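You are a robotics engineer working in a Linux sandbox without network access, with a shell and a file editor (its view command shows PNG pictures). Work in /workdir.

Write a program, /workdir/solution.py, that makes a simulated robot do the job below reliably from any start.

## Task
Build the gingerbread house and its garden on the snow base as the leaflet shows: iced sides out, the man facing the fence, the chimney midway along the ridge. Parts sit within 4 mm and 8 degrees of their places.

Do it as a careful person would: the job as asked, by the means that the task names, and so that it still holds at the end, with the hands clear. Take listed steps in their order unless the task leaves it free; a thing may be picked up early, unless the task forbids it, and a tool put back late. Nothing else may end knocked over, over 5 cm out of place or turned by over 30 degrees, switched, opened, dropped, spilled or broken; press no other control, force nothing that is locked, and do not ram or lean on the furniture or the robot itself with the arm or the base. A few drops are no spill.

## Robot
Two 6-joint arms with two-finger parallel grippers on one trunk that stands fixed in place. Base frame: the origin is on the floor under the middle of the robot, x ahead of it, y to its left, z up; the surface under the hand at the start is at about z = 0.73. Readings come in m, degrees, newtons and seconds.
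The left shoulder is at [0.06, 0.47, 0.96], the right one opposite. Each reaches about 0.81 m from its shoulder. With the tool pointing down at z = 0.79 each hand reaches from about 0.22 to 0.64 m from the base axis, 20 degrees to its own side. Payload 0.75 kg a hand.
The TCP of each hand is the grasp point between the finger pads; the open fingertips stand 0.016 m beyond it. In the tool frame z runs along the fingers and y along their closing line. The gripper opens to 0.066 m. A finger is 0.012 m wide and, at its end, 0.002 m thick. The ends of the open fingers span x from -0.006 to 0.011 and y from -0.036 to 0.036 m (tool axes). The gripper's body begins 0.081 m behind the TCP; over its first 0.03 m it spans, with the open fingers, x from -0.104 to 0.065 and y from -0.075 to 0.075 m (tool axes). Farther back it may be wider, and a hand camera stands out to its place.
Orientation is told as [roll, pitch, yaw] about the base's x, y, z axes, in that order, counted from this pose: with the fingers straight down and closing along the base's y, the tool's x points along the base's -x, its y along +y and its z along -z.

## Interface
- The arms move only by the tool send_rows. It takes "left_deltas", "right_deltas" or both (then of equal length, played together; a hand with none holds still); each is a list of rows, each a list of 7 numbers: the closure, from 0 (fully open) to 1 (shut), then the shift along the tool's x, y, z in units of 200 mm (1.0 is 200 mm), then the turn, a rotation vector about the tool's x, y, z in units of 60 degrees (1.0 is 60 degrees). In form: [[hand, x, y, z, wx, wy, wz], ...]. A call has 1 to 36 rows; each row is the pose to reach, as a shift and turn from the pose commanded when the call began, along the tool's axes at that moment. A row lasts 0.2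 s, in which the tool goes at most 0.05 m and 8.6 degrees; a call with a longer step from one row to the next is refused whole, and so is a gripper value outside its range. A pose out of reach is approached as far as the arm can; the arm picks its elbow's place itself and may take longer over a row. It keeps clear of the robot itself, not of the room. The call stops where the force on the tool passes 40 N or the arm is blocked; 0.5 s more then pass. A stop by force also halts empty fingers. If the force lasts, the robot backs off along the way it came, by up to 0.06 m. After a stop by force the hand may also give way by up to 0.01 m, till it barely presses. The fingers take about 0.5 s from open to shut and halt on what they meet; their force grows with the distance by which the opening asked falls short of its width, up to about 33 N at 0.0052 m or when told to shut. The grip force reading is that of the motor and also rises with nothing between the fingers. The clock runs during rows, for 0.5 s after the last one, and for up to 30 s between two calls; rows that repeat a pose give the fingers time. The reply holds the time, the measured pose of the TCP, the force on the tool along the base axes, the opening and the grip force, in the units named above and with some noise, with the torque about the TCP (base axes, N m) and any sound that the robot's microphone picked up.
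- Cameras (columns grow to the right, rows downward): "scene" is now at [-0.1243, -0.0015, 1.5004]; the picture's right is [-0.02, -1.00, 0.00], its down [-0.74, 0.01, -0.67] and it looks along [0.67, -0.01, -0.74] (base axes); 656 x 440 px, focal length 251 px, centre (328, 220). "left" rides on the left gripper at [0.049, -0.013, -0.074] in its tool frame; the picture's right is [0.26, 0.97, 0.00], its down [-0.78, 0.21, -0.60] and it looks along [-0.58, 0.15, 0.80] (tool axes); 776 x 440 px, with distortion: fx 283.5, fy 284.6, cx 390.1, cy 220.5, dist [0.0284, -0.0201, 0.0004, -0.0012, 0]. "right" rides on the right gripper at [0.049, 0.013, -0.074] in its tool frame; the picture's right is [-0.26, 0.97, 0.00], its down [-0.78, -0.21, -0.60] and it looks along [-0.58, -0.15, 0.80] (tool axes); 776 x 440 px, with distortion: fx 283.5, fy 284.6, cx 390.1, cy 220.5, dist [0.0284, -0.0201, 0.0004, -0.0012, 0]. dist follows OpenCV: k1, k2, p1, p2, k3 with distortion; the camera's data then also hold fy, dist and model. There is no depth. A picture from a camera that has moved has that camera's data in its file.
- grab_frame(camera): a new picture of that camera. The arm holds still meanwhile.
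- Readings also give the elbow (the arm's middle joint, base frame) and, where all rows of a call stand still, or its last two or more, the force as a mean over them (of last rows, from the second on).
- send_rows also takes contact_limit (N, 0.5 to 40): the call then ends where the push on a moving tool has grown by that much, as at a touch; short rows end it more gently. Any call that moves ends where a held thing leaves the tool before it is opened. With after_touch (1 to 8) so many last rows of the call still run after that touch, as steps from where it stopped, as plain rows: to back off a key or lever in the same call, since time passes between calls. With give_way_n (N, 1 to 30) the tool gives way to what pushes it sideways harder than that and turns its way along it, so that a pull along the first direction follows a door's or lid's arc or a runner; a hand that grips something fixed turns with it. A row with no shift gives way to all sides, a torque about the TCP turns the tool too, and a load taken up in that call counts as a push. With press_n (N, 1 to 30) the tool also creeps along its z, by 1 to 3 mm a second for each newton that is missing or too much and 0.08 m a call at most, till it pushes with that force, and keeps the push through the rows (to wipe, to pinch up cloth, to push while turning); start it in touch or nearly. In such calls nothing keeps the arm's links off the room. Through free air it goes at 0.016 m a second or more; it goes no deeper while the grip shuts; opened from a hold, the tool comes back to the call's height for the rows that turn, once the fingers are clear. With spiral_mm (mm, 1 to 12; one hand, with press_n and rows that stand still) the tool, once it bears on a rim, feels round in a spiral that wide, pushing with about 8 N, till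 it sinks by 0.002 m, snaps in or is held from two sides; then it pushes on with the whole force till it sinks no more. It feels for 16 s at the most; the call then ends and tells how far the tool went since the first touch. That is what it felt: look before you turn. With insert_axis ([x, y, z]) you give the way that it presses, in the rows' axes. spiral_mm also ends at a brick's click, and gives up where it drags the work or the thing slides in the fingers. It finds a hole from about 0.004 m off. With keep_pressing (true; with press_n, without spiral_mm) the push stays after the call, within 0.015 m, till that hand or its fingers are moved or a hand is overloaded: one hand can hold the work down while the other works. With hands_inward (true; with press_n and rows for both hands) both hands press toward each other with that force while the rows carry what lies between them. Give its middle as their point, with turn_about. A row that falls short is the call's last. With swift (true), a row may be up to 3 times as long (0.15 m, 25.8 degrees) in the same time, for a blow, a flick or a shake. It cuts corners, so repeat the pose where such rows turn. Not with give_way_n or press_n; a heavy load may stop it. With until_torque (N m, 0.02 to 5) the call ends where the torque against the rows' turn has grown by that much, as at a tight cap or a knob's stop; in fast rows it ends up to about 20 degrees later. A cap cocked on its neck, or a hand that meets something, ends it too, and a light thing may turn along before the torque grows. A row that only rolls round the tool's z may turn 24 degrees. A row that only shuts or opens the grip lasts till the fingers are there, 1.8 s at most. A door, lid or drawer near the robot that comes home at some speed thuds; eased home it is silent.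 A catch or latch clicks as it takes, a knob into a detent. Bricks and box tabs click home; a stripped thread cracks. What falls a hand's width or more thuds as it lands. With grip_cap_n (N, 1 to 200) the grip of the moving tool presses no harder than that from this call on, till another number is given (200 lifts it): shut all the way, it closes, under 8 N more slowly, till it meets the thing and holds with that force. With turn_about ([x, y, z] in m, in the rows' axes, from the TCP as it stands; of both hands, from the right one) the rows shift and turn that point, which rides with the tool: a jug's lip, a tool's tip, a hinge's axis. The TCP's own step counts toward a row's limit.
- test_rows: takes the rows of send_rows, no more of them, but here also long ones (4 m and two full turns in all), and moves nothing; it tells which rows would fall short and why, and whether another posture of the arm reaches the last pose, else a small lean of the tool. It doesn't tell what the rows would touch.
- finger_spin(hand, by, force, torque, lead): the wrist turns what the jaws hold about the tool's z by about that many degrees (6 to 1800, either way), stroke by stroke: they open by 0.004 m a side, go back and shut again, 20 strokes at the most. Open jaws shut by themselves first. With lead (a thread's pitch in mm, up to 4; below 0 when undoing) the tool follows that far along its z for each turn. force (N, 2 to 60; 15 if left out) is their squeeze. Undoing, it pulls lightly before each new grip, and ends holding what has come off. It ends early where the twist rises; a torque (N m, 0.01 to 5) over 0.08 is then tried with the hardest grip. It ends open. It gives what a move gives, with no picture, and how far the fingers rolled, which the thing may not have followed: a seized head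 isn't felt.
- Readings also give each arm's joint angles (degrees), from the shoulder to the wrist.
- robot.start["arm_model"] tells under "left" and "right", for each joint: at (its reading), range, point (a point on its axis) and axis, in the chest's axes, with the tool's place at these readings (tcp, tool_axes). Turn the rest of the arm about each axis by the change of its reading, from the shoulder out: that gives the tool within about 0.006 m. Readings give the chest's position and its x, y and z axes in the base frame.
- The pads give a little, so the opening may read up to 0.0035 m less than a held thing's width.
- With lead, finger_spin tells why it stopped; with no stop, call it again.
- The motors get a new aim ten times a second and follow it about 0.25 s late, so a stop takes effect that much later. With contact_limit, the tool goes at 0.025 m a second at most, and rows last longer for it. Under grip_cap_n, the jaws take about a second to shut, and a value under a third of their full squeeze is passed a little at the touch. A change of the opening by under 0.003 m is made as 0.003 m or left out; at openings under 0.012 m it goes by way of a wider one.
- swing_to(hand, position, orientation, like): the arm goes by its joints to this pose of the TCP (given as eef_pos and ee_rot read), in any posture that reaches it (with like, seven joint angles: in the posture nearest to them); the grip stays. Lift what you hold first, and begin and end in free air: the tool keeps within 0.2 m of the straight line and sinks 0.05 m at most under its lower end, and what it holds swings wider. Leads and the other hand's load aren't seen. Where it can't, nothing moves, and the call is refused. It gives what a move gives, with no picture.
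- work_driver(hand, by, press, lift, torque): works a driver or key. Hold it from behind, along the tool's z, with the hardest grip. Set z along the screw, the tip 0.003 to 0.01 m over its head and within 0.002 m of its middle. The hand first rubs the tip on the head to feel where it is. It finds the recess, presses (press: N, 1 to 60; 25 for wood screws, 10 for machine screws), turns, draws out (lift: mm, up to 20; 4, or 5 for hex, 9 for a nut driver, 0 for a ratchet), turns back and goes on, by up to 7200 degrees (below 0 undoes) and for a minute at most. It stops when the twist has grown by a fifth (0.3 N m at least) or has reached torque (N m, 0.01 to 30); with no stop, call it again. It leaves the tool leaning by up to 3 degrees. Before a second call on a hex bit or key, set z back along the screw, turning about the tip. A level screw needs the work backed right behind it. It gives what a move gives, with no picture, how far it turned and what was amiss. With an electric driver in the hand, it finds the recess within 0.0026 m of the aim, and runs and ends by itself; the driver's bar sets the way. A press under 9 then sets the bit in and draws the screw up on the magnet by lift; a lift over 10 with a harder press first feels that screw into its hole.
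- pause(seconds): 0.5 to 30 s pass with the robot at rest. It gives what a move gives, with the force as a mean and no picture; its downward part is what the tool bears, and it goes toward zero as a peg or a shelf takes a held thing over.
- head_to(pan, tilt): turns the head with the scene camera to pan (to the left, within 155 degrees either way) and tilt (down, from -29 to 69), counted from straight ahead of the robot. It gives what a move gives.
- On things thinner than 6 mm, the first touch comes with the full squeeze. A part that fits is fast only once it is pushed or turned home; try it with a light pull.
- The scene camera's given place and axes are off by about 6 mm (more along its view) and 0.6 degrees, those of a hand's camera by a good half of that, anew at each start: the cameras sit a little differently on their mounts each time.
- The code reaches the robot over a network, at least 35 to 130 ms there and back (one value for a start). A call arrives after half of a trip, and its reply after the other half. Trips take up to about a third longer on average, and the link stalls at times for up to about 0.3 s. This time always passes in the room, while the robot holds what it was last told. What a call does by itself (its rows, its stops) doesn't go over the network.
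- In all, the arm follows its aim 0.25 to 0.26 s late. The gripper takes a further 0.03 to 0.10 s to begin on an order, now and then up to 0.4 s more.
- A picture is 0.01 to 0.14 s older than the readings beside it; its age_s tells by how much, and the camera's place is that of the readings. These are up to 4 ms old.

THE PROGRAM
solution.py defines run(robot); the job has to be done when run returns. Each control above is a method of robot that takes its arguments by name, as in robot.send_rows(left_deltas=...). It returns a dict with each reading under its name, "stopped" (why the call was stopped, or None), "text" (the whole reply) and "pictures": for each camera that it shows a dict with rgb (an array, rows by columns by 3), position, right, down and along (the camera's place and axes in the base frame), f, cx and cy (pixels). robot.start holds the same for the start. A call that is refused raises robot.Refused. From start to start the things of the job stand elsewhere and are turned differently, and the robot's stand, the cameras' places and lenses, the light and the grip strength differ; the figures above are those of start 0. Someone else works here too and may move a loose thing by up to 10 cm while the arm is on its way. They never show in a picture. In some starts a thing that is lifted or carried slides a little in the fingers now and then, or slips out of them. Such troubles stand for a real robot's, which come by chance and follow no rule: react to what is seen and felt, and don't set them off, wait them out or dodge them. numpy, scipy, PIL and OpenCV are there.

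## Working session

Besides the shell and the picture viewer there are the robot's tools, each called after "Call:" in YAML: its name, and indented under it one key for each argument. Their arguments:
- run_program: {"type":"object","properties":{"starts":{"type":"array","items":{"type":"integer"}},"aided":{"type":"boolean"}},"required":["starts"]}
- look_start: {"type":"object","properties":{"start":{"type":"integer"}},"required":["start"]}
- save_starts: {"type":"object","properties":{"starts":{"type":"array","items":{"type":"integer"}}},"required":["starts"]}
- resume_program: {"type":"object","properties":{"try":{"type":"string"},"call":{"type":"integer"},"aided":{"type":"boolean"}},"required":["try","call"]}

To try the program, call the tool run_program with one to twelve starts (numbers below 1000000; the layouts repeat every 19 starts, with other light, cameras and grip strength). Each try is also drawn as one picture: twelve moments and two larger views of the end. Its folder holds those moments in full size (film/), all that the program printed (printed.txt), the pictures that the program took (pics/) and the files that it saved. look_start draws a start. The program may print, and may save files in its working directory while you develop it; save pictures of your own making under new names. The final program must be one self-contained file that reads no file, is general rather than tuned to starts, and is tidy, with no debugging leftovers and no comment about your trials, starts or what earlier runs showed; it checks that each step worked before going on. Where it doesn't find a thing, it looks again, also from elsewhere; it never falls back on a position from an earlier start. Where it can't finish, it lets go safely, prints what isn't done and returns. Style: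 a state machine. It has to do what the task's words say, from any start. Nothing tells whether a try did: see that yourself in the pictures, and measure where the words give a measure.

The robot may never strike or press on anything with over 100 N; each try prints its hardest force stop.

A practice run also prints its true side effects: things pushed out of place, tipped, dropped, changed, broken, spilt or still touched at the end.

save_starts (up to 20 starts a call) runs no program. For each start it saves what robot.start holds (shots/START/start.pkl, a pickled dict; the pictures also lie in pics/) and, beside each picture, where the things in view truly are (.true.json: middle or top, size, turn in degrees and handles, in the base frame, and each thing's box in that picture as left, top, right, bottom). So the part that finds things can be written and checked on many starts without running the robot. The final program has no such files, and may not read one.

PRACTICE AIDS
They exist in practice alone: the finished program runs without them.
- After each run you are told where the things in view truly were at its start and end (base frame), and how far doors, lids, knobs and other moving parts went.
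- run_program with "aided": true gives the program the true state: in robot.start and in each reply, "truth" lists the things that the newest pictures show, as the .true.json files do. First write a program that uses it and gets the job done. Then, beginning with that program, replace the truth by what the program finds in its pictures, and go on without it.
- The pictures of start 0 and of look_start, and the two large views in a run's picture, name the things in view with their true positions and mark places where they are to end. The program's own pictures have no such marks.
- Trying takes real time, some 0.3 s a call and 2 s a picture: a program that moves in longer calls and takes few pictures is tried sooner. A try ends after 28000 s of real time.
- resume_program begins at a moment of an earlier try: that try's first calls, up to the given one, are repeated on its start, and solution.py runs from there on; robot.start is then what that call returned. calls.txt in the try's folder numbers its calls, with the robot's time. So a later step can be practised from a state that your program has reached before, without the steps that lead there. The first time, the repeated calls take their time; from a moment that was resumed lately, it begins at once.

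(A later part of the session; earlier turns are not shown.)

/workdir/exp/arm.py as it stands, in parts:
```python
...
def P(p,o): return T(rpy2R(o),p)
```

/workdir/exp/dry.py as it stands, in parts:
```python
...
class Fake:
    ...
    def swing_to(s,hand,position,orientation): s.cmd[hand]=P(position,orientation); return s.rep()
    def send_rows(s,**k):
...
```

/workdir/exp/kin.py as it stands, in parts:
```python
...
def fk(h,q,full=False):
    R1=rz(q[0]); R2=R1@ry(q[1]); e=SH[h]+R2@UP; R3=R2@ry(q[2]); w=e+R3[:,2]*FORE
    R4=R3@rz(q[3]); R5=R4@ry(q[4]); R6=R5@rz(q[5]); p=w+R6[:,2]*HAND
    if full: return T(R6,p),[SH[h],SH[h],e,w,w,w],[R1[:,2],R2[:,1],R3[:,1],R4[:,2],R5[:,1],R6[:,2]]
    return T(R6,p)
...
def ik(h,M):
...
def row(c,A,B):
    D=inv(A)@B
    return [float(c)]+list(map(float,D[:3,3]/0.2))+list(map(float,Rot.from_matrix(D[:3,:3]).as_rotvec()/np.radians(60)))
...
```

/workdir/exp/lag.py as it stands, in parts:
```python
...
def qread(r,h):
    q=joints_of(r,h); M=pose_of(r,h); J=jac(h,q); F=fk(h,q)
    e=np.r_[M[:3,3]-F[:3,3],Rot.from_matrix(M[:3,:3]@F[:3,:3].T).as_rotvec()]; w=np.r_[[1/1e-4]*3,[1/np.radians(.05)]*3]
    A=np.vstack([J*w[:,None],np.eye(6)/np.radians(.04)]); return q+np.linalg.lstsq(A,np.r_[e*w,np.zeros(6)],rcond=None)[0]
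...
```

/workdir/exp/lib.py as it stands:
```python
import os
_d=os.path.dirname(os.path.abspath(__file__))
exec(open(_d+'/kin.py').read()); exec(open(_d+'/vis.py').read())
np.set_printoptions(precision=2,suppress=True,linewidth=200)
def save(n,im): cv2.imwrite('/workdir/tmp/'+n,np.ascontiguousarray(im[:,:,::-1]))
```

View /workdir/start0/pics/000_scene.png

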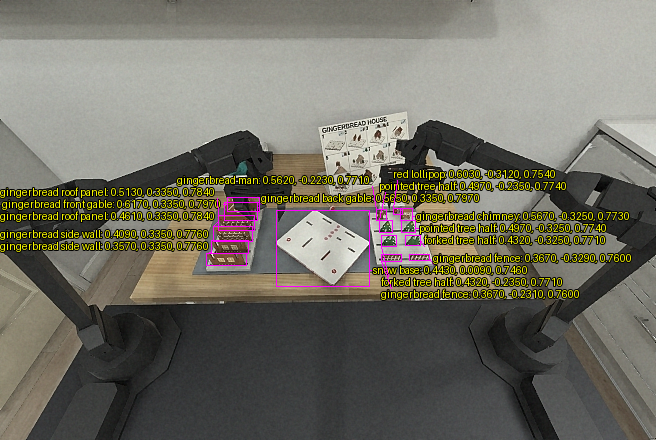

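```bash
cd /workdir && cat shots/0/pics/000_scene.true.json | python3 -c "
import json,sys
d=json.load(sys.stdin)
print(type(d))
for t in (d if isinstance(d,list) else d.get('things',d)): print(t)
"; cat exp/e4.py; cat exp/fingfit.py; cat exp/faces.py; cat mont.py; ls runs/004_start14 runs/007_start14 runs/007_start14/film
```

```text
<class 'dict'>
{'name': 'snow base', 'centre': [0.443, 0.009, 0.746], 'size': [0.276, 0.224, 0.016], 'yaw': 50.0, 'tilt': 0, 'foot_top_z': [0.738, 0.754], 'box': [276, 210, 369, 286]}
{'name': 'gingerbread side wall', 'centre': [0.357, 0.335, 0.776], 'size': [0.112, 0.007, 0.077], 'yaw': -90.0, 'tilt': 0, 'foot_top_z': [0.738, 0.815], 'box': [206, 253, 246, 265]}
{'name': 'gingerbread side wall', 'centre': [0.409, 0.335, 0.776], 'size': [0.112, 0.007, 0.077], 'yaw': -90.0, 'tilt': 0, 'foot_top_z': [0.738, 0.815], 'box': [211, 240, 248, 253]}
{'name': 'gingerbread front gable', 'centre': [0.617, 0.335, 0.797], 'size': [0.12, 0.007, 0.118], 'yaw': -90.0, 'tilt': 0, 'foot_top_z': [0.738, 0.856], 'box': [227, 197, 259, 211]}
{'name': 'gingerbread back gable', 'centre': [0.565, 0.335, 0.797], 'size': [0.12, 0.007, 0.118], 'yaw': -90.0, 'tilt': 0, 'foot_top_z': [0.738, 0.856], 'box': [224, 202, 257, 220]}
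{'name': 'gingerbread roof panel', 'centre': [0.461, 0.335, 0.784], 'size': [0.116, 0.007, 0.092], 'yaw': -90.0, 'tilt': 0, 'foot_top_z': [0.738, 0.83], 'box': [213, 226, 252, 241]}
{'name': 'gingerbread roof panel', 'centre': [0.513, 0.335, 0.784], 'size': [0.116, 0.007, 0.092], 'yaw': -90.0, 'tilt': 0, 'foot_top_z': [0.738, 0.83], 'box': [218, 215, 254, 230]}
{'name': 'gingerbread chimney', 'centre': [0.567, -0.325, 0.773], 'size': [0.032, 0.024, 0.042], 'yaw': -89.0, 'tilt': 0, 'foot_top_z': [0.752, 0.794], 'box': [400, 208, 412, 220]}
{'name': 'forked tree half', 'centre': [0.432, -0.235, 0.771], 'size': [0.056, 0.007, 0.066], 'yaw': -90.0, 'tilt': 0, 'foot_top_z': [0.738, 0.804], 'box': [381, 235, 396, 246]}
{'name': 'pointed tree half', 'centre': [0.497, -0.235, 0.774], 'size': [0.056, 0.007, 0.072], 'yaw': -90.0, 'tilt': 0, 'foot_top_z': [0.738, 0.81], 'box': [379, 220, 392, 232]}
{'name': 'forked tree half', 'centre': [0.432, -0.325, 0.771], 'size': [0.056, 0.007, 0.066], 'yaw': -90.0, 'tilt': 0, 'foot_top_z': [0.738, 0.804], 'box': [405, 235, 420, 245]}
{'name': 'pointed tree half', 'centre': [0.497, -0.325, 0.774], 'size': [0.056, 0.007, 0.072], 'yaw': -90.0, 'tilt': 0, 'foot_top_z': [0.738, 0.81], 'box': [401, 220, 415, 232]}
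{'name': 'gingerbread fence', 'centre': [0.367, -0.231, 0.76], 'size': [0.065, 0.007, 0.044], 'yaw': -90.0, 'tilt': 0, 'foot_top_z': [0.738, 0.782], 'box': [381, 254, 401, 261]}
{'name': 'gingerbread fence', 'centre': [0.367, -0.329, 0.76], 'size': [0.065, 0.007, 0.044], 'yaw': -90.0, 'tilt': 0, 'foot_top_z': [0.738, 0.782], 'box': [409, 254, 429, 260]}
{'name': 'gingerbread man', 'centre': [0.562, -0.223, 0.771], 'size': [0.039, 0.007, 0.067], 'yaw': -90.0, 'tilt': 0, 'foot_top_z': [0.738, 0.805], 'box': [376, 209, 386, 220]}
{'name': 'red lollipop', 'centre': [0.603, -0.312, 0.754], 'size': [0.023, 0.022, 0.069], 'yaw': -153.0, 'tilt': 65, 'foot_top_z': [0.73, 0.778], 'box': [393, 208, 402, 214]}
def run(robot):
    rng=np.random.default_rng(1); log=[]; cmd={}; H=('left','right')
    for h,s in zip(H,(1,-1)):
        cmd[h]=P([0.35,0.3*s,1.0],[0,0,0]); robot.swing_to(hand=h,position=list(cmd[h][:3,3]),orientation=[0,0,0])
    def send(paths,tag):
        r=robot.send_rows(**{h+'_deltas':[row(0,cmd[h],fk(h,q)) for q in paths[h]] for h in H})
        for h in H: cmd[h]=fk(h,paths[h][-1])
        log.append((tag,paths,{k:v for k,v in r.items() if k not in('pictures','text','truth')}))
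    for k in range(6):
        paths={}
        for h,s in zip(H,(1,-1)):
            while True:
                M=P([rng.uniform(.3,.66),s*rng.uniform(.2,.35),rng.uniform(.92,.96)],[rng.uniform(-25,25),rng.uniform(-35,10),rng.uniform(-50,50)]); b=ik(h,M)
                if b is not None and b[2]>0.5 and b[4]>0.6 and abs(b[5])<1.7: break
            a=ik(h,cmd[h]); paths[h]=[a+(b-a)*min(1,(i+1)/30) for i in range(31)]
        send(paths,'far')
        for n in range(20):
            paths={}; size=[4,3,1.5,0.6][n%4]
            for h in H:
                a=ik(h,cmd[h])
                if n==0: home=dict(home if h=='right' else {},**{h:a})
                d=rng.uniform(.4,1,6)*rng.choice([-1,1],6)*np.radians(size)
                d=np.where(abs(a+d-home[h])>np.radians(4),-d,d)
                paths[h]=[a+d*(i+1)/4 for i in range(4)]
            send(paths,size)
            if n%5==0: send({h:[paths[h][-1]]*3 for h in H},'hold')
    pickle.dump(log,open('log.pkl','wb'))
import sys; sys.path.insert(0,'exp')
from lib import *
from scipy.optimize import least_squares
from scipy.ndimage import gaussian_filter1d
def dT(x): return T(Rot.from_rotvec(x[3:]).as_matrix(),x[:3])
def mount(h):
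    s=1 if h=='left' else -1
    R=np.array([[0.256*s,-0.776,-0.5764],[0.9667,0.2056*s,0.1527*s],[0,-0.5963,0.8028]])
    return T(Rot.from_matrix(R).as_matrix(),[0.0485,-0.0128*s,-0.0739])
D=[]
for i in range(19):
    s=pickle.load(open(f'shots/{i}/start.pkl','rb'))
    for h in ('left','right'): D.append((h,[(s['pictures'][h],0.066)],i))
L=pickle.load(open('runs/006_start14/log.pkl','rb'))
D.append(('right',[(L[i]['pic'],0.066*c) for i,c in ((10,1),(8,1),(13,.8),(14,.6),(15,.4),(16,.2))],14))
D.append(('left',[(L[i]['pic'],0.066) for i in (2,3)],14))
p0=np.array([8.296, 0.249, -1.958, 0.045, 0.198, 0.442, -0.317, 0.078])
def model(p,o):
    P=[];Tn=[];S=[]
    for s in (-1,1):
        A=np.array([p[0],s*(o*500+p[1]),16]); Bp=np.array([p[2],s*(o*500+p[3]),16])
        da=np.array([p[4],s*p[5],-1]); dc=np.array([p[6],s*p[7],-1]); mid=(A+Bp)/2+(da+dc)*8
        for u in np.linspace(3,24,14): P.append(A+da*u);Tn.append(da);S.append(mid)
        for u in np.linspace(.2,.8,8): P.append(A+(Bp-A)*u);Tn.append(Bp-A);S.append(mid)
        for u in np.linspace(2,40,18): P.append(Bp+dc*u);Tn.append(dc);S.append(mid)
    return np.array(P)*1e-3,np.array(Tn),np.array(S)*1e-3
def measure(pic,CO,P,Tn,S,span):
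    uv=project(pic,xf(CO,P)); t=project(pic,xf(CO,P+1e-5*Tn))-uv; n=np.c_[-t[:,1],t[:,0]]; n/=np.linalg.norm(n,axis=1)[:,None]
    n*=-np.sign(((project(pic,xf(CO,P+(S-P)*0.01))-uv)*n).sum(1))[:,None]
    s=np.arange(-span-2,span+2.01,0.25); g=uv[:,None]+s[None,:,None]*n[:,None]
    G=cv2.remap(pic['rgb'].max(2).astype(np.float32),g[...,0].astype(np.float32),g[...,1].astype(np.float32),cv2.INTER_CUBIC)
    D=gaussian_filter1d(G,2,axis=1,order=1)*4; Dw=D*(np.roll(G,8,1)<80); Dw[:,:8]=0; Dw[:,-8:]=0
    i=np.clip(Dw.argmax(1),1,len(s)-2); a=np.arange(len(P))
    off=s[i]+0.25*np.clip(0.5*(D[a,i-1]-D[a,i+1])/np.minimum(D[a,i-1]-2*D[a,i]+D[a,i+1],-1e-6),-1,1)
    return uv+off[:,None]*n,n,(Dw[a,i]>8)&(abs(off)<span)
p=p0.copy(); X=np.zeros((len(D),6))
from scipy.sparse import lil_matrix
for span in (25,20,12,6,3,2):
    ms=[[measure(pic,inv(mount(h)@dT(x)),*model(p,o),span) for pic,o in pics] for (h,pics,_),x in zip(D,X)]
    def blocks(z):
        out=[]; mc={}
        for k,((h,pics,_),mm) in enumerate(zip(D,ms)):
            x=z[8+6*k:14+6*k]; CO=inv(mount(h)@dT(x))
            for _,o in pics:
                if o not in mc: mc[o]=model(z[:8],o)[0]
            out.append(np.concatenate([((project(pic,xf(CO,mc[o][ok]))-m[ok])*n[ok]).sum(1) for (pic,o),(m,n,ok) in zip(pics,mm)]+[x[:3]/0.004*0.3,x[3:]/0.005*0.3]))
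        return out
    z=np.r_[p,X.ravel()]; b=blocks(z); sp=lil_matrix((sum(map(len,b)),len(z))); k0=0
    for k,bb in enumerate(b): sp[k0:k0+len(bb),:8]=1; sp[k0:k0+len(bb),8+6*k:14+6*k]=1; k0+=len(bb)
    r=least_squares(lambda z:np.concatenate(blocks(z)),z,jac_sparsity=sp,loss='cauchy',f_scale=max(span/5,.5),x_scale=np.r_[1,1,1,1,.03,.03,.03,.03,([1e-3]*3+[1e-2]*3)*len(D)],max_nfev=60,tr_options=dict(atol=1e-10,btol=1e-10))
    p=r.x[:8]; X=r.x[8:].reshape(-1,6); print(span,p.round(3).tolist(),np.median(abs(r.fun)))
for (h,_,i),x,bb in zip(D,X,blocks(r.x)):
    if i in (0,1,2,3,14): print(i,h,x[:3]*1e3,np.degrees(x[3:]),len(bb),np.median(abs(bb)).round(2))
print(X[:,:3].mean(0)*1e3,X[:,:3].std(0)*1e3,np.degrees(X[:,3:].mean(0)),np.degrees(X[:,3:].std(0)))
k=len(D)-2; h,pics,_=D[k]; CO=inv(mount(h)@dT(X[k]))
for pic,o in pics:
    P,Tn,S=model(p,o); m,n,ok=measure(pic,CO,P,Tn,S,3); e=((project(pic,xf(CO,P))-m)*n).sum(1); e[~ok]=np.nan
    print(o); print(e[:40:2].round(1)); print(e[40::2].round(1))
import sys; sys.path.insert(0,'exp')
from lib import *
OFF={'left':np.radians([0.13,0.36,-0.21,0.19,0.27,0.44]),'right':np.radians([-0.25,-2.03,2.84,2.26,-2.95,-0.26])}
def dT(x): return T(Rot.from_rotvec(x[3:]).as_matrix(),x[:3])
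def mount(h):
    s=1 if h=='left' else -1
    R=np.array([[0.256*s,-0.776,-0.5764],[0.9667,0.2056*s,0.1527*s],[0,-0.5963,0.8028]])
    return T(Rot.from_matrix(R).as_matrix(),[0.0485,-0.0128*s,-0.0739])
DM={'left':dT(np.r_[-.4e-3,-1.9e-3,-6.3e-3,0,0,0]),'right':dT(np.r_[-.2e-3,-5.8e-3,6.1e-3,-.007,0,0])}
L=pickle.load(open('runs/007_start14/log.pkl','rb'))
def tru(h,M): return fk(h,ik(h,M)+OFF[h])
def CO_of(i):
    e=L[i]; h=e['h']; o='left' if h=='right' else 'right'; s=1 if o=='left' else -1
    C=tru(h,cam_of(e['pic'])@inv(mount(h)))@mount(h)@DM[h]
    return inv(C)@tru(o,e['H'])@T(np.diag([-s,s,-1.]))
if __name__=='__main__':
    ext=(-.075,.075,-.125,.03)
    ims=[grid(rectify(L[i]['pic'],CO_of(i),ext,0.0002,'xz',-0.003),ext,0.0002) for i in (4,12,17,22)]
    save('m1.png',np.vstack([np.hstack(ims[:2]),np.hstack(ims[2:])]))
    ext=(-.045,.045,-.07,.02)
    ims=[grid(rectify(L[i]['pic'],CO_of(i),ext,0.00015,'xz',-0.003 if i<45 else -0.012),ext,0.00015) for i in (26,33,37,41,45,45)]
    save('m2.png',np.vstack([np.hstack(ims[:3]),np.hstack(ims[3:])]))
import pickle,cv2,sys,numpy as np
# usage: mont.py run ids(comma or a-b) scale cols
L=pickle.load(open(sys.argv[1]+'/log.pkl','rb'))
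ids=[]
for t in sys.argv[2].split(','):
    if '-' in t: a,b=t.split('-'); ids+=range(int(a),int(b)+1)
    else: ids.append(int(t))
sc=float(sys.argv[3]); nc=int(sys.argv[4]); ims=[]
for i in ids:
    im=cv2.resize(np.ascontiguousarray(L[i]['pic']['rgb'][::-1,::-1,::-1]),(int(776*sc),int(440*sc)),interpolation=cv2.INTER_CUBIC if sc>1 else cv2.INTER_AREA)
    cv2.putText(im,f"{i} {L[i]['tag']}",(5,18),0,0.55,(0,255,255),1); ims.append(im)
while len(ims)%nc: ims.append(ims[0]*0)
cv2.imwrite('tmp/m.png',np.vstack([np.hstack(ims[r:r+nc]) for r in range(0,len(ims),nc)]))
runs/004_start14:
calls.txt
film
film.png
log.pkl
pics
printed.txt
solution.py

runs/007_start14:
calls.txt
film
film.png
log.pkl
pics
printed.txt
solution.py

runs/007_start14/film:
00_0s.png
01_30s.png
02_62s.png
03_83s.png
04_116s.png
05_153s.png
06_197s.png
07_249s.png
08_323s.png
09_382s.png
10_480s.png
11_578s.png
```

```bash
cd /workdir && python3 mont.py runs/007_start14 0,1,2,8,9,10,13,14,15,30,31,32 0.66 3 && cp tmp/m.png tmp/a.png && python3 mont.py runs/007_start14 23,24,25,34,35,36,38,39,40,42,43,44 0.66 3 && cp tmp/m.png tmp/b.png; ls runs/004_start14/pics | head -40
```

```text
000_left.json
000_left.png
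000_right.json
000_right.png
000_scene.json
000_scene.png
006_right.json
006_right.png
008_right.json
008_right.png
010_right.json
010_right.png
012_right.json
012_right.png
015_right.json
015_right.png
017_right.json
017_right.png
019_right.json
019_right.png
021_right.json
021_right.png
025_right.json
025_right.png
027_right.json
027_right.png
029_right.json
029_right.png
032_right.json
032_right.png
034_right.json
034_right.png
039_left.json
039_left.png
041_left.json
041_left.png
043_left.json
043_left.png
045_left.json
045_left.png
```

View /workdir/tmp/a.png

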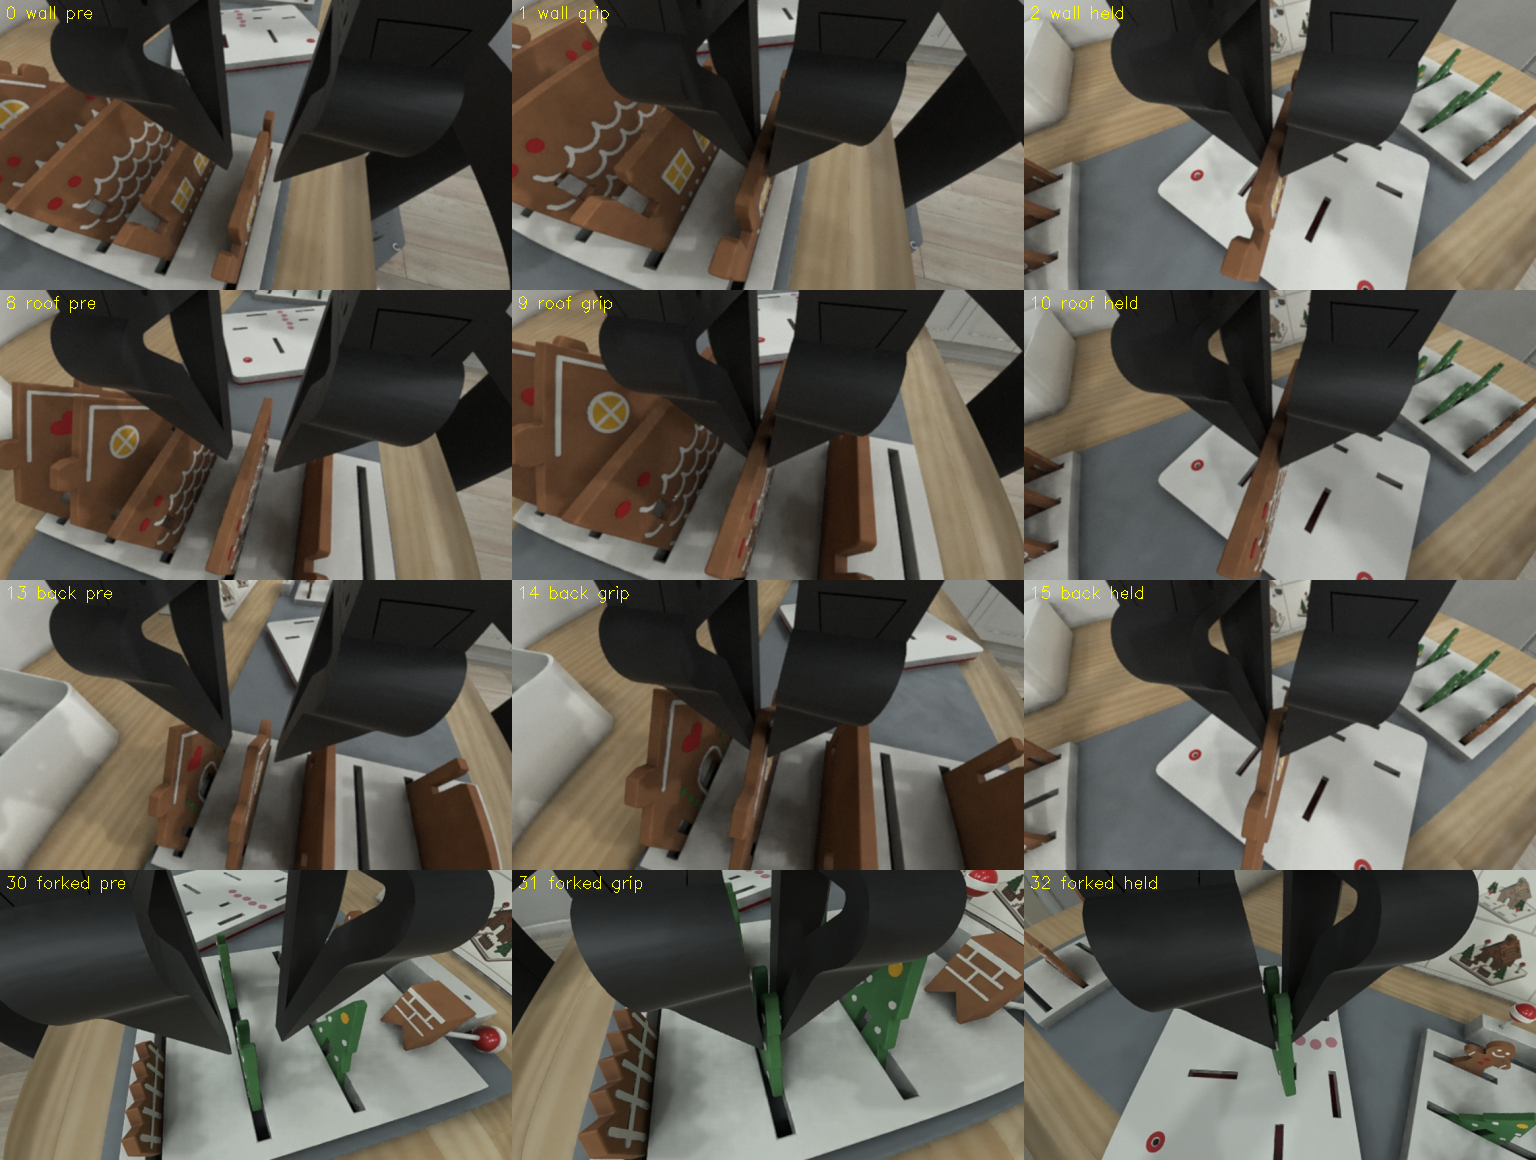

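View /workdir/tmp/b.png

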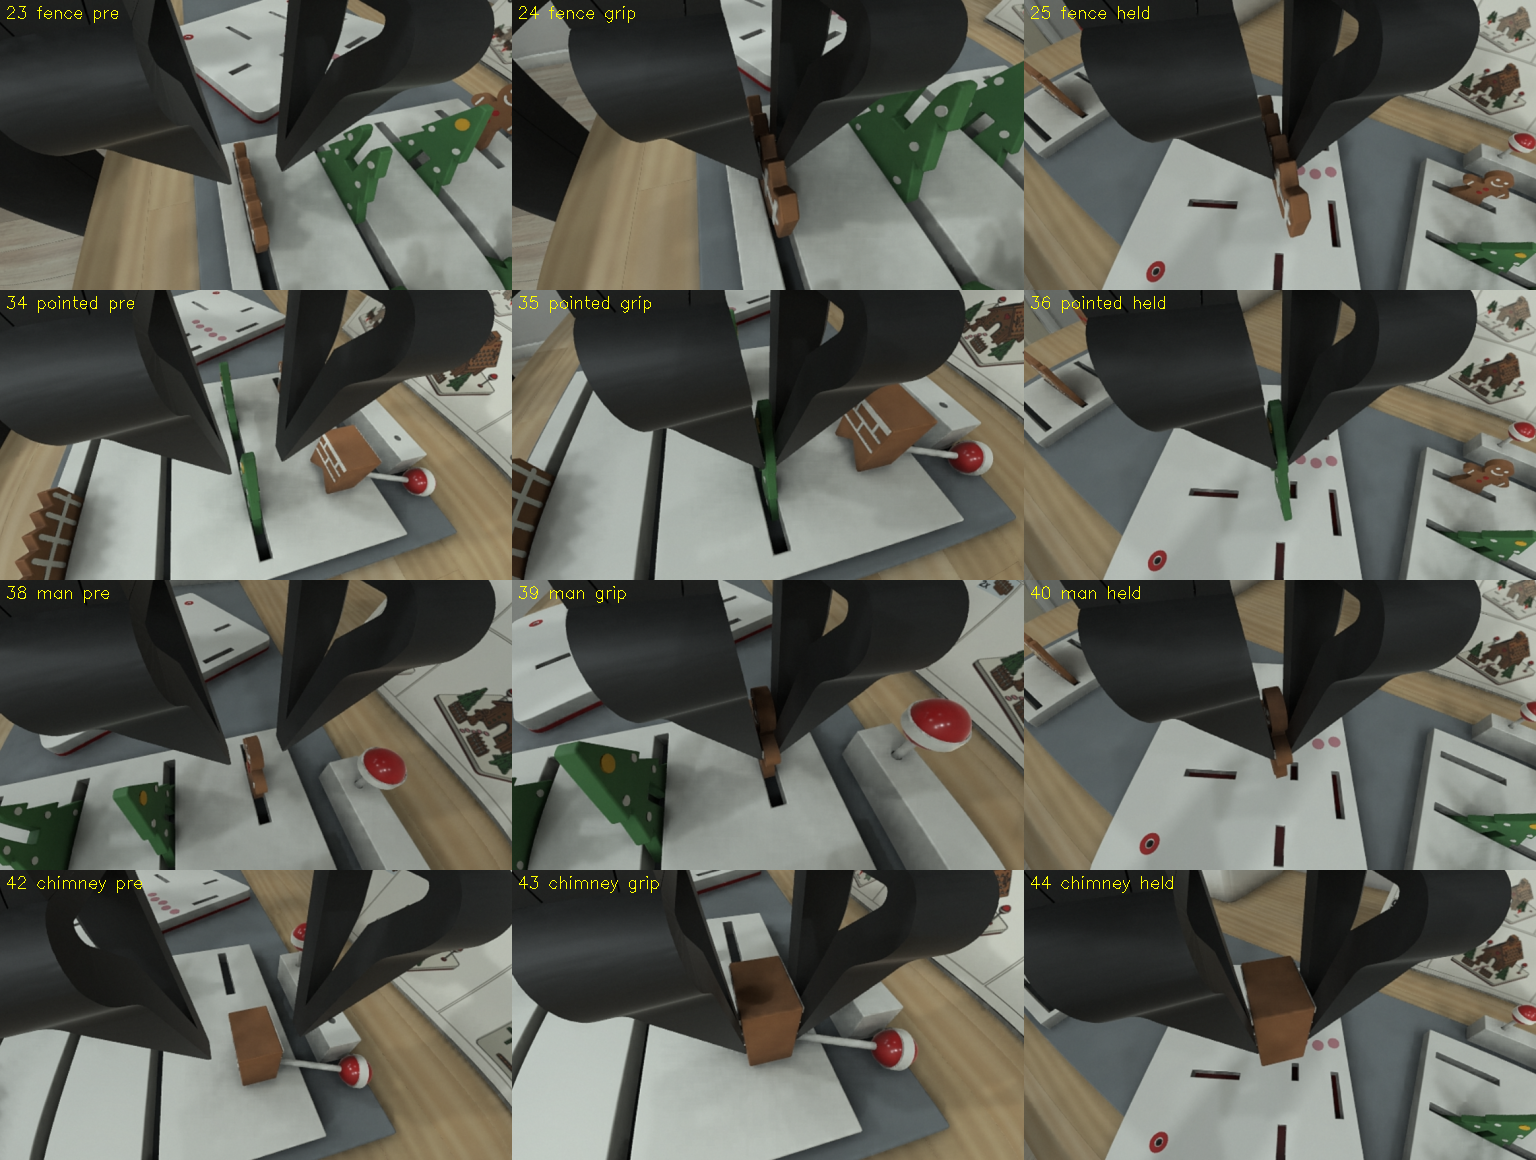

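```bash
cd /workdir && for r in 002 003 005; do echo == $r; head -c 5000 runs/${r}_start14/printed.txt; done; cat runs/005_start14/solution.py | tail -30
```

```text
== 002
== 003
['Refused', 'start']
park t: 1.7
left_eef_pos: [0.3004, 0.4495, 1.0463]
left_ee_rot: [0.2, 0.9, -0.2]
left_contact_force: [2.3, -0.4, 2.2]
left_ft_torque: [0.05, 0.08, 0.02]
left_opening: 0.066
left_gripper_force: 0.1
left_joint angles: [5.0, -21.5, 0.0, 114.4, -0.1, 88.1, 4.7]
left_elbow: [0.0052, 0.4751, 1.261]
right_eef_pos: [0.3163, -0.7272, 1.0517]
right_ee_rot: [1.2, 1.1, -0.2]
right_contact_force: [0.8, -0.5, 0.5]
right_ft_torque: [0.07, 0.07, 0.0]
right_opening: 0.066
right_gripper_force: 0.0
right_joint angles: [-45.1, 1.8, 0.0, 89.5, 0.0, 90.4, -45.0]
right_elbow: [0.1092, -0.5189, 1.2582]
chest position: [-0.0001, -0.0, 0.9601]
chest axes: [[1.0, 0.0001, 0.0], [-0.0001, 1.0, 0.0], [0.0, 0.0, 1.0]]
head pan, tilt: [-8.6, 50.3]
leaf1 t: 4.1
left_eef_pos: [0.3, 0.4497, 1.0463]
left_ee_rot: [0.2, 0.9, -0.2]
left_contact_force: [2.1, -0.2, 1.3]
left_ft_torque: [0.02, 0.05, 0.01]
left_opening: 0.066
left_gripper_force: 0.1
left_joint angles: [4.9, -21.6, 0.0, 114.5, -0.1, 88.1, 4.7]
left_elbow: [0.0052, 0.4751, 1.261]
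right_eef_pos: [0.5489, -0.2007, 0.9758]
right_ee_rot: [-0.2, -44.3, 14.7]
right_contact_force: [-0.3, -0.5, 0.9]
right_ft_torque: [-0.04, 0.12, -0.06]
right_opening: 0.066
right_gripper_force: 0.0
right_joint angles: [33.5, 17.1, 0.0, 94.4, -28.3, 28.8, 38.9]
right_elbow: [0.181, -0.39, 1.2291]
chest position: [-0.0001, -0.0, 0.9601]
chest axes: [[1.0, 0.0, 0.0], [0.0, 1.0, 0.0], [0.0, 0.0, 1.0]]
head pan, tilt: [-8.6, 50.3]
leaf2 t: 5.5
left_eef_pos: [0.3, 0.4497, 1.0462]
left_ee_rot: [0.2, 0.9, -0.2]
left_contact_force: [2.8, -0.8, 0.8]
left_ft_torque: [0.06, 0.03, 0.06]
left_opening: 0.066
left_gripper_force: 0.2
left_joint angles: [4.9, -21.6, 0.0, 114.5, -0.1, 88.1, 4.7]
left_elbow: [0.0052, 0.4751, 1.261]
right_eef_pos: [0.6556, -0.2035, 0.9083]
right_ee_rot: [-0.4, -43.4, 15.1]
right_contact_force: [-5.0, -2.6, 1.0]
right_ft_torque: [-0.01, 0.0, 0.03]
right_opening: 0.066
right_gripper_force: 0.0
right_joint angles: [26.6, 39.1, 0.0, 70.6, -17.3, 28.7, 23.7]
right_elbow: [0.271, -0.364, 1.155]
chest position: [-0.0001, -0.0, 0.9601]
chest axes: [[1.0, 0.0, 0.0], [0.0, 1.0, 0.0], [0.0, 0.0, 1.0]]
head pan, tilt: [-8.6, 50.3]
park t: 7.5
left_eef_pos: [0.3, 0.4498, 1.0461]
left_ee_rot: [0.2, 0.9, -0.2]
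left_contact_force: [2.3, -0.3, 0.5]
left_ft_torque: [0.07, -0.01, 0.01]
left_opening: 0.066
left_gripper_force: 0.0
left_joint angles: [4.9, -21.7, 0.0, 114.6, -0.1, 88.1, 4.7]
left_elbow: [0.0052, 0.4751, 1.261]
right_eef_pos: [0.3023, -0.4498, 1.0469]
right_ee_rot: [-0.3, 0.5, 0.2]
right_contact_force: [4.3, 0.4, 1.2]
right_ft_torque: [0.01, -0.06, 0.0]
right_opening: 0.066
right_gripper_force: 0.0
right_joint angles: [5.0, -21.5, 0.0, 114.3, -0.2, 87.8, 4.8]
right_elbow: [0.0048, -0.4748, 1.2609]
chest position: [-0.0001, -0.0, 0.9601]
chest axes: [[1.0, -0.0001, 0.0], [0.0001, 1.0, 0.0], [0.0, 0.0, 1.0]]
head pan, tilt: [-8.6, 50.3]
taken
== 005
dict_keys([]) t: 146.3
left_eef_pos: [0.4295, 0.1402, 0.8907]
left_ee_rot: [0.0, 1.3, -40.0]
left_contact_force: [-1.1, 1.1, -0.4]
left_ft_torque: [-0.11, 0.0, 0.03]
left_opening: 0.066
left_gripper_force: 0.1
left_joint angles: [41.8, 33.0, 0.0, 74.2, 0.0, 74.1, 1.7]
left_elbow: [0.2191, 0.328, 1.1791]
right_eef_pos: [0.2992, -0.4001, 1.0467]
right_ee_rot: [-0.2, 0.8, 0.1]
right_contact_force: [-0.1, -0.2, 0.1]
right_ft_torque: [-0.02, -0.03, 0.03]
right_opening: 0.066
right_gripper_force: 0.1
right_joint angles: [16.2, -20.2, 0.0, 113.2, 0.0, 87.9, 16.1]
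right_elbow: [0.014, -0.4832, 1.2621]
left joints allow a turn about the tool's z of: [170.0, -170.0]
chest position: [-0.0001, -0.0, 0.9601]
chest axes: [[1.0, 0.0, 0.0], [0.0, 1.0, 0.0], [0.0, 0.0, 1.0]]
head pan, tilt: [-8.6, 50.3] 95.13503646850586
[0.33  0.135 0.85 ] [0.3291, 0.1374, 0.8364] [2.9, -3.2, -1.6] None
[0.33  0.135 0.765] [0.3306, 0.136, 0.7621] [0.9, -0.5, 1.6] None
[0.342 0.134 0.765] [0.3399, 0.1361, 0.7596] [-2.6, 3.8, 0.6] None
[0.354 0.133 0.765] [0.3504, 0.1346, 0.7587] [-1.6, 2.5, 1.8] None
[0.366 0.132 0.765] [0.3632, 0.134, 0.7586] [-2.3, 2.5, 1.1] None
[0.378 0.131 0.765] [0.3752, 0.1329, 0.759] [-2.4, 2.7, 0.9] None
[0.39  0.13  0.765] [0.3866, 0.1317, 0.759] [-3.6, 2.5, -0.2] None
[0.402 0.129 0.765] [0.399, 0.131, 0.7585] [-3.3, 3.3, 0.5] None
[0.414 0.128 0.765] [0.4109, 0.1299, 0.7583] [-3.7, 2.7, 1.6] None
[0.426 0.127 0.765] [0.4225, 0.1291, 0.7581] [-3.8, 2.5, 1.8] None
[0.438 0.126 0.765] [0.4342, 0.1274, 0.7576] [-2.7, 2.5, 1.0] None
[0.45  0.125 0.765] [0.4448, 0.127, 0.7569] [-6.3, 5.1, 3.7] None
[0.462 0.124 0.765] [0.4532, 0.1234, 0.7573] [-8.0, 5.7, 4.2] None
[0.42  0.135 0.9  ] [0.4205, 0.1363, 0.8812] [4.0, -2.9, -1.2] None
def interp(A,B,s):
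    rv=Rot.from_matrix(A[:3,:3].T@B[:3,:3]).as_rotvec()
    return T(A[:3,:3]@Rot.from_rotvec(rv*s).as_matrix(),A[:3,3]+(B[:3,3]-A[:3,3])*s)
def cam_of(p): return T(np.array([p['right'],p['down'],p['along']]).T,p['position'])
def run(robot):
    log=[]; t0=time.time()
    robot.swing_to(hand='right',position=[0.3,-0.4,1.05],orientation=[0,0,0])
    h='left'
    cmd=T(rpy2R([0,0,-40]),[0.43,0.14,0.90])
    r=robot.swing_to(hand=h,position=list(cmd[:3,3]),orientation=[0,0,-40])
    q0=ik(h,cmd)
    for j in range(6):
        for d in list(np.arange(0.5,3.1,0.5))+list(np.arange(2.5,-3.1,-0.5))+list(np.arange(-2.5,0.1,0.5)):
            q=q0.copy(); q[j]+=np.radians(d); M=fk(h,q)
            r=robot.send_rows(left_deltas=[row(0,cmd,M)]*2); cmd=M
            log.append((j,d,q,{k:v for k,v in r.items() if k not in('pictures','text','truth')}))
    print(r['pictures'].keys(), r['text'], time.time()-t0)
    pickle.dump(log,open('log.pkl','wb'))
    def go(M,c,v=0.01):
        nonlocal cmd
        n=int(max(np.linalg.norm(M[:3,3]-cmd[:3,3])/v,np.degrees(Rot.from_matrix(cmd[:3,:3].T@M[:3,:3]).magnitude())/6))+1
        r=robot.send_rows(left_deltas=[row(c,cmd,interp(cmd,M,(i+1)/n)) for i in range(n)]); cmd=M
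        print(M[:3,3],r['left_eef_pos'],r['left_contact_force'],r['stopped'])
    R=rpy2R([0,0,-63])
    go(T(R,[0.33,0.135,0.85]),1)
    go(T(R,[0.33,0.135,0.765]),1)
    for k in range(1,12):
        go(T(R,[0.33+0.012*k,0.135-0.001*k,0.765]),1,0.004)
    go(T(R,[0.42,0.135,0.9]),1)
    robot.grab_frame(camera='scene')head: cannot open 'runs/002_start14/printed.txt' for reading: No such file or directory
```

```bash
cd /workdir && cat > exp/t1.py <<'E'
import sys; sys.path.insert(0,'exp')
from lag import *
L=pickle.load(open('runs/005_start14/log.pkl','rb'))
for j in range(6):
    rows=[(d,np.degrees(qread(r,'left')-q)) for jj,d,q,r in L if jj==j]
    print(j,'cmd',np.array([d for d,_ in rows]))
    print('  act',np.array([d+e[j] for d,e in rows]))
E
python3 exp/t1.py; head -20 runs/005_start14/calls.txt
```

```text
0 cmd [ 0.5  1.   1.5  2.   2.5  3.   2.5  2.   1.5  1.   0.5  0.  -0.5 -1.  -1.5 -2.  -2.5 -3.  -2.5 -2.  -1.5 -1.  -0.5  0. ]
  act [ 0.43  0.95  1.34  1.74  2.4   2.76  2.56  2.06  1.54  0.99  0.6   0.03 -0.45 -0.93 -1.44 -1.92 -2.3  -2.97 -2.78 -2.28 -1.55 -1.13 -0.46 -0.2 ]
1 cmd [ 0.5  1.   1.5  2.   2.5  3.   2.5  2.   1.5  1.   0.5  0.  -0.5 -1.  -1.5 -2.  -2.5 -3.  -2.5 -2.  -1.5 -1.  -0.5  0. ]
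  act [ 1.11  1.25  1.92  2.34  2.88  3.19  3.46  3.46  3.43  2.97  2.57  2.22  1.77  1.19  0.61  0.21 -0.29 -0.68 -0.71 -0.73 -0.71 -0.44  0.03  0.72]
2 cmd [ 0.5  1.   1.5  2.   2.5  3.   2.5  2.   1.5  1.   0.5  0.  -0.5 -1.  -1.5 -2.  -2.5 -3.  -2.5 -2.  -1.5 -1.  -0.5  0. ]
  act [ 0.12  0.42  1.05  1.43  2.73  3.12  2.56  2.31  1.93  1.19  0.71 -0.18 -0.2  -0.71 -1.32 -1.77 -2.17 -2.76 -2.56 -1.88 -1.25 -0.92 -0.3  -0.08]
3 cmd [ 0.5  1.   1.5  2.   2.5  3.   2.5  2.   1.5  1.   0.5  0.  -0.5 -1.  -1.5 -2.  -2.5 -3.  -2.5 -2.  -1.5 -1.  -0.5  0. ]
  act [ 0.39  0.79  1.29  1.97  2.32  2.89  2.69  2.17  1.71  1.6   0.6   0.19 -0.22 -0.59 -1.52 -1.52 -2.22 -2.63 -2.73 -2.28 -1.52 -1.52 -0.8  -0.08]
4 cmd [ 0.5  1.   1.5  2.   2.5  3.   2.5  2.   1.5  1.   0.5  0.  -0.5 -1.  -1.5 -2.  -2.5 -3.  -2.5 -2.  -1.5 -1.  -0.5  0. ]
  act [ 0.75  1.24  1.63  2.16  2.43  2.83  2.83  2.13  1.96  1.11  1.06  0.45 -0.13 -0.92 -0.92 -1.26 -1.87 -2.35 -2.25 -1.93 -1.61 -0.97 -0.42 -0.05]
5 cmd [ 0.5  1.   1.5  2.   2.5  3.   2.5  2.   1.5  1.   0.5  0.  -0.5 -1.  -1.5 -2.  -2.5 -3.  -2.5 -2.  -1.5 -1.  -0.5  0. ]
  act [ 0.4   0.91  1.11  2.12  2.31  2.32  2.31  2.01  2.02  1.11  0.71  0.31 -0.29 -0.7  -1.26 -1.5  -2.4  -2.76 -2.69 -2.38 -1.48 -1.18 -0.89  0.01]
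1 2.0 s swing_to
2 3.4 s swing_to
3 4.4 s send_rows
4 5.3 s send_rows
5 6.3 s send_rows
6 7.3 s send_rows
7 8.3 s send_rows
8 9.3 s send_rows
9 10.3 s send_rows
10 11.3 s send_rows
11 12.2 s send_rows
12 13.2 s send_rows
13 14.2 s send_rows
14 15.2 s send_rows
15 16.2 s send_rows
16 17.2 s send_rows
17 18.2 s send_rows
18 19.2 s send_rows
19 20.2 s send_rows
20 21.2 s send_rows
```

```bash
cd /workdir && cat > exp/e5.py <<'E'
def run(robot):
    log=[]; cmd={}; H=('left','right'); q0={}
    for h,s in zip(H,(1,-1)):
        cmd[h]=P([0.43,0.14*s,0.88],[0,0,-20*s]); robot.swing_to(hand=h,position=list(cmd[h][:3,3]),orientation=[0,0,-20*s]); q0[h]=ik(h,cmd[h])
    def send(paths,tag):
        r=robot.send_rows(**{h+'_deltas':[row(0,cmd[h],fk(h,q)) for q in paths[h]] for h in H})
        for h in H: cmd[h]=fk(h,paths[h][-1])
        log.append((tag,paths,{k:v for k,v in r.items() if k not in('pictures','text','truth')}))
    for rep in range(2):
        for d in list(np.arange(0.1,2.51,0.1))+list(np.arange(2.4,-0.01,-0.1)):
            send({h:[q0[h]+np.radians(d)] for h in H},'ramp')
    rng=np.random.default_rng(0)
    for k in range(25):
        d=np.radians(rng.uniform(-1,1,6))
        amp=np.radians([.5,1.5,1.2,1,1,1])
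        send({h:[q0[h]+d+amp*a*(-1)**i for i,a in enumerate([1,.85,.7,.55,.4,.25,.1,0])] for h in H},'dither')
    for k in range(25):
        d=np.radians(rng.uniform(-1,1,6))
        send({h:[q0[h]+d+np.radians(2)*a for a in [1,1,.8,.6,.45,.3,.2,.12,.05,0]] for h in H},'oneside')
    pickle.dump(log,open('log.pkl','wb'))
E
cat exp/kin.py exp/arm.py exp/e5.py > solution.py
```

```text
(no output)
```

Call:
run_program:
  starts: [4]
  aided: true

```text
start 4: the program crashed; ended at 148 s after 129 calls; force stops 0; side effects: none; picture: runs/009_start4/film.png
truly, at the start (base frame, m): snow base middle [0.471, 0.028, 0.746], turned -131.0 degrees; gingerbread side wall middle [0.407, 0.335, 0.776], turned -90.0 degrees; gingerbread side wall middle [0.459, 0.335, 0.776], turned -90.0 degrees; gingerbread front gable middle [0.667, 0.335, 0.797], turned -90.0 degrees; gingerbread back gable middle [0.615, 0.335, 0.797], turned -90.0 degrees; gingerbread roof panel middle [0.511, 0.335, 0.784], turned -90.0 degrees; gingerbread roof panel middle [0.563, 0.335, 0.784], turned -90.0 degrees; gingerbread chimney middle [0.617, -0.325, 0.773], turned -90.0 degrees; forked tree half middle [0.482, -0.235, 0.771], turned -90.0 degrees; pointed tree half middle [0.547, -0.235, 0.774], turned -90.0 degrees; forked tree half middle [0.482, -0.325, 0.771], turned -90.0 degrees; pointed tree half middle [0.547, -0.325, 0.774], turned -90.0 degrees; gingerbread fence middle [0.417, -0.231, 0.76], turned -90.0 degrees; gingerbread fence middle [0.417, -0.329, 0.76], turned -90.0 degrees; gingerbread man middle [0.612, -0.223, 0.771], turned -90.0 degrees; red lollipop middle [0.679, -0.315, 0.772], turned -90.0 degrees
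truly, at the end (base frame, m): snow base middle [0.471, 0.028, 0.746], turned -131.0 degrees; gingerbread side wall middle [0.407, 0.335, 0.776], turned -90.0 degrees; gingerbread side wall middle [0.459, 0.335, 0.776], turned -90.0 degrees; gingerbread front gable middle [0.667, 0.335, 0.797], turned -90.0 degrees; gingerbread back gable middle [0.615, 0.335, 0.797], turned -90.0 degrees; gingerbread roof panel middle [0.511, 0.335, 0.784], turned -90.0 degrees; gingerbread roof panel middle [0.563, 0.335, 0.784], turned -90.0 degrees; gingerbread chimney middle [0.617, -0.325, 0.773], turned -90.0 degrees; forked tree half middle [0.482, -0.235, 0.771], turned -90.0 degrees; pointed tree half middle [0.547, -0.235, 0.774], turned -90.0 degrees; forked tree half middle [0.482, -0.325, 0.771], turned -90.0 degrees; pointed tree half middle [0.547, -0.325, 0.774], turned -90.0 degrees; gingerbread fence middle [0.417, -0.231, 0.76], turned -90.0 degrees; gingerbread fence middle [0.417, -0.329, 0.76], turned -90.0 degrees; gingerbread man middle [0.612, -0.223, 0.771], turned -90.0 degrees; red lollipop middle [0.679, -0.315, 0.772], turned -90.0 degrees
Traceback (most recent call last):
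  File "solution.py", line 87, in run
    send({h:[q0[h]+d+np.radians(2)*a for a in [1,1,.8,.6,.45,.3,.2,.12,.05,0]] for h in H},'oneside')
    ~~~~^^^^^^^^^^^^^^^^^^^^^^^^^^^^^^^^^^^^^^^^^^^^^^^^^^^^^^^^^^^^^^^^^^^^^^^^^^^^^^^^^^^^^^^^^^^^^
  File "solution.py", line 74, in send
    r=robot.send_rows(**{h+'_deltas':[row(0,cmd[h],fk(h,q)) for q in paths[h]] for h in H})
Refused: row 1 steps farther than a row can; nothing moved
```

Call:
run_program:
  starts: [4]
  aided: true

```text
start 4: the program ran to its end; ended at 218 s after 152 calls; force stops 0; side effects: none; picture: runs/010_start4/film.png
truly, at the start (base frame, m): snow base middle [0.471, 0.028, 0.746], turned -131.0 degrees; gingerbread side wall middle [0.407, 0.335, 0.776], turned -90.0 degrees; gingerbread side wall middle [0.459, 0.335, 0.776], turned -90.0 degrees; gingerbread front gable middle [0.667, 0.335, 0.797], turned -90.0 degrees; gingerbread back gable middle [0.615, 0.335, 0.797], turned -90.0 degrees; gingerbread roof panel middle [0.511, 0.335, 0.784], turned -90.0 degrees; gingerbread roof panel middle [0.563, 0.335, 0.784], turned -90.0 degrees; gingerbread chimney middle [0.617, -0.325, 0.773], turned -90.0 degrees; forked tree half middle [0.482, -0.235, 0.771], turned -90.0 degrees; pointed tree half middle [0.547, -0.235, 0.774], turned -90.0 degrees; forked tree half middle [0.482, -0.325, 0.771], turned -90.0 degrees; pointed tree half middle [0.547, -0.325, 0.774], turned -90.0 degrees; gingerbread fence middle [0.417, -0.231, 0.76], turned -90.0 degrees; gingerbread fence middle [0.417, -0.329, 0.76], turned -90.0 degrees; gingerbread man middle [0.612, -0.223, 0.771], turned -90.0 degrees; red lollipop middle [0.679, -0.315, 0.772], turned -90.0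 degrees
truly, at the end (base frame, m): snow base middle [0.471, 0.028, 0.746], turned -131.0 degrees; gingerbread side wall middle [0.407, 0.335, 0.776], turned -90.0 degrees; gingerbread side wall middle [0.459, 0.335, 0.776], turned -90.0 degrees; gingerbread front gable middle [0.667, 0.335, 0.797], turned -90.0 degrees; gingerbread back gable middle [0.615, 0.335, 0.797], turned -90.0 degrees; gingerbread roof panel middle [0.511, 0.335, 0.784], turned -90.0 degrees; gingerbread roof panel middle [0.563, 0.335, 0.784], turned -90.0 degrees; gingerbread chimney middle [0.617, -0.325, 0.773], turned -90.0 degrees; forked tree half middle [0.482, -0.235, 0.771], turned -90.0 degrees; pointed tree half middle [0.547, -0.235, 0.774], turned -90.0 degrees; forked tree half middle [0.482, -0.325, 0.771], turned -90.0 degrees; pointed tree half middle [0.547, -0.325, 0.774], turned -90.0 degrees; gingerbread fence middle [0.417, -0.231, 0.76], turned -90.0 degrees; gingerbread fence middle [0.417, -0.329, 0.76], turned -90.0 degrees; gingerbread man middle [0.612, -0.223, 0.771], turned -90.0 degrees; red lollipop middle [0.679, -0.315, 0.772], turned -90.0 degrees
```

```bash
cd /workdir && cat > exp/t2.py <<'E'
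import sys; sys.path.insert(0,'exp')
from lag import *
L=pickle.load(open('runs/010_start4/log.pkl','rb'))
im=np.full((800,1560,3),255,np.uint8)
for a,h in enumerate(('left','right')):
    qc=np.degrees([p[h][-1] for t,p,r in L if t=='ramp']); q=np.degrees([qread(r,h) for t,p,r in L if t=='ramp']); z=qc[-1].copy(); qc-=z; q-=z
    for j in range(6):
        f=lambda x,y:(int(j*260+10+x*90),int(a*400+320-y*75))
        cv2.line(im,f(0,0),f(2.5,2.5),(200,200,200))
        for k in range(len(q)-1): cv2.line(im,f(qc[k,j],q[k,j]),f(qc[k+1,j],q[k+1,j]),[(255,0,0),(0,0,255),(255,150,0),(0,170,255)][k//25],1); cv2.circle(im,f(qc[k,j],q[k,j]),1,(0,0,0))
    for tg in ('dither','oneside'):
        e=np.degrees([qread(r,h)-p[h][-1] for t,p,r in L if t==tg]); print(h,tg,e.mean(0),e.std(0))
save('m.png',im)
E
python3 exp/t2.py
```

```text
left dither [ 0.05  1.28  0.39 -0.03  0.07  0.08] [0.11 0.19 0.34 0.06 0.21 0.16]
left oneside [0.22 2.01 0.56 0.13 0.21 0.21] [0.08 0.1  0.17 0.09 0.16 0.15]
right dither [-0.04  1.3   0.48  0.02 -0.01 -0.09] [0.12 0.31 0.26 0.07 0.21 0.16]
right oneside [0.14 2.12 0.63 0.12 0.28 0.09] [0.08 0.14 0.19 0.09 0.13 0.12]
```

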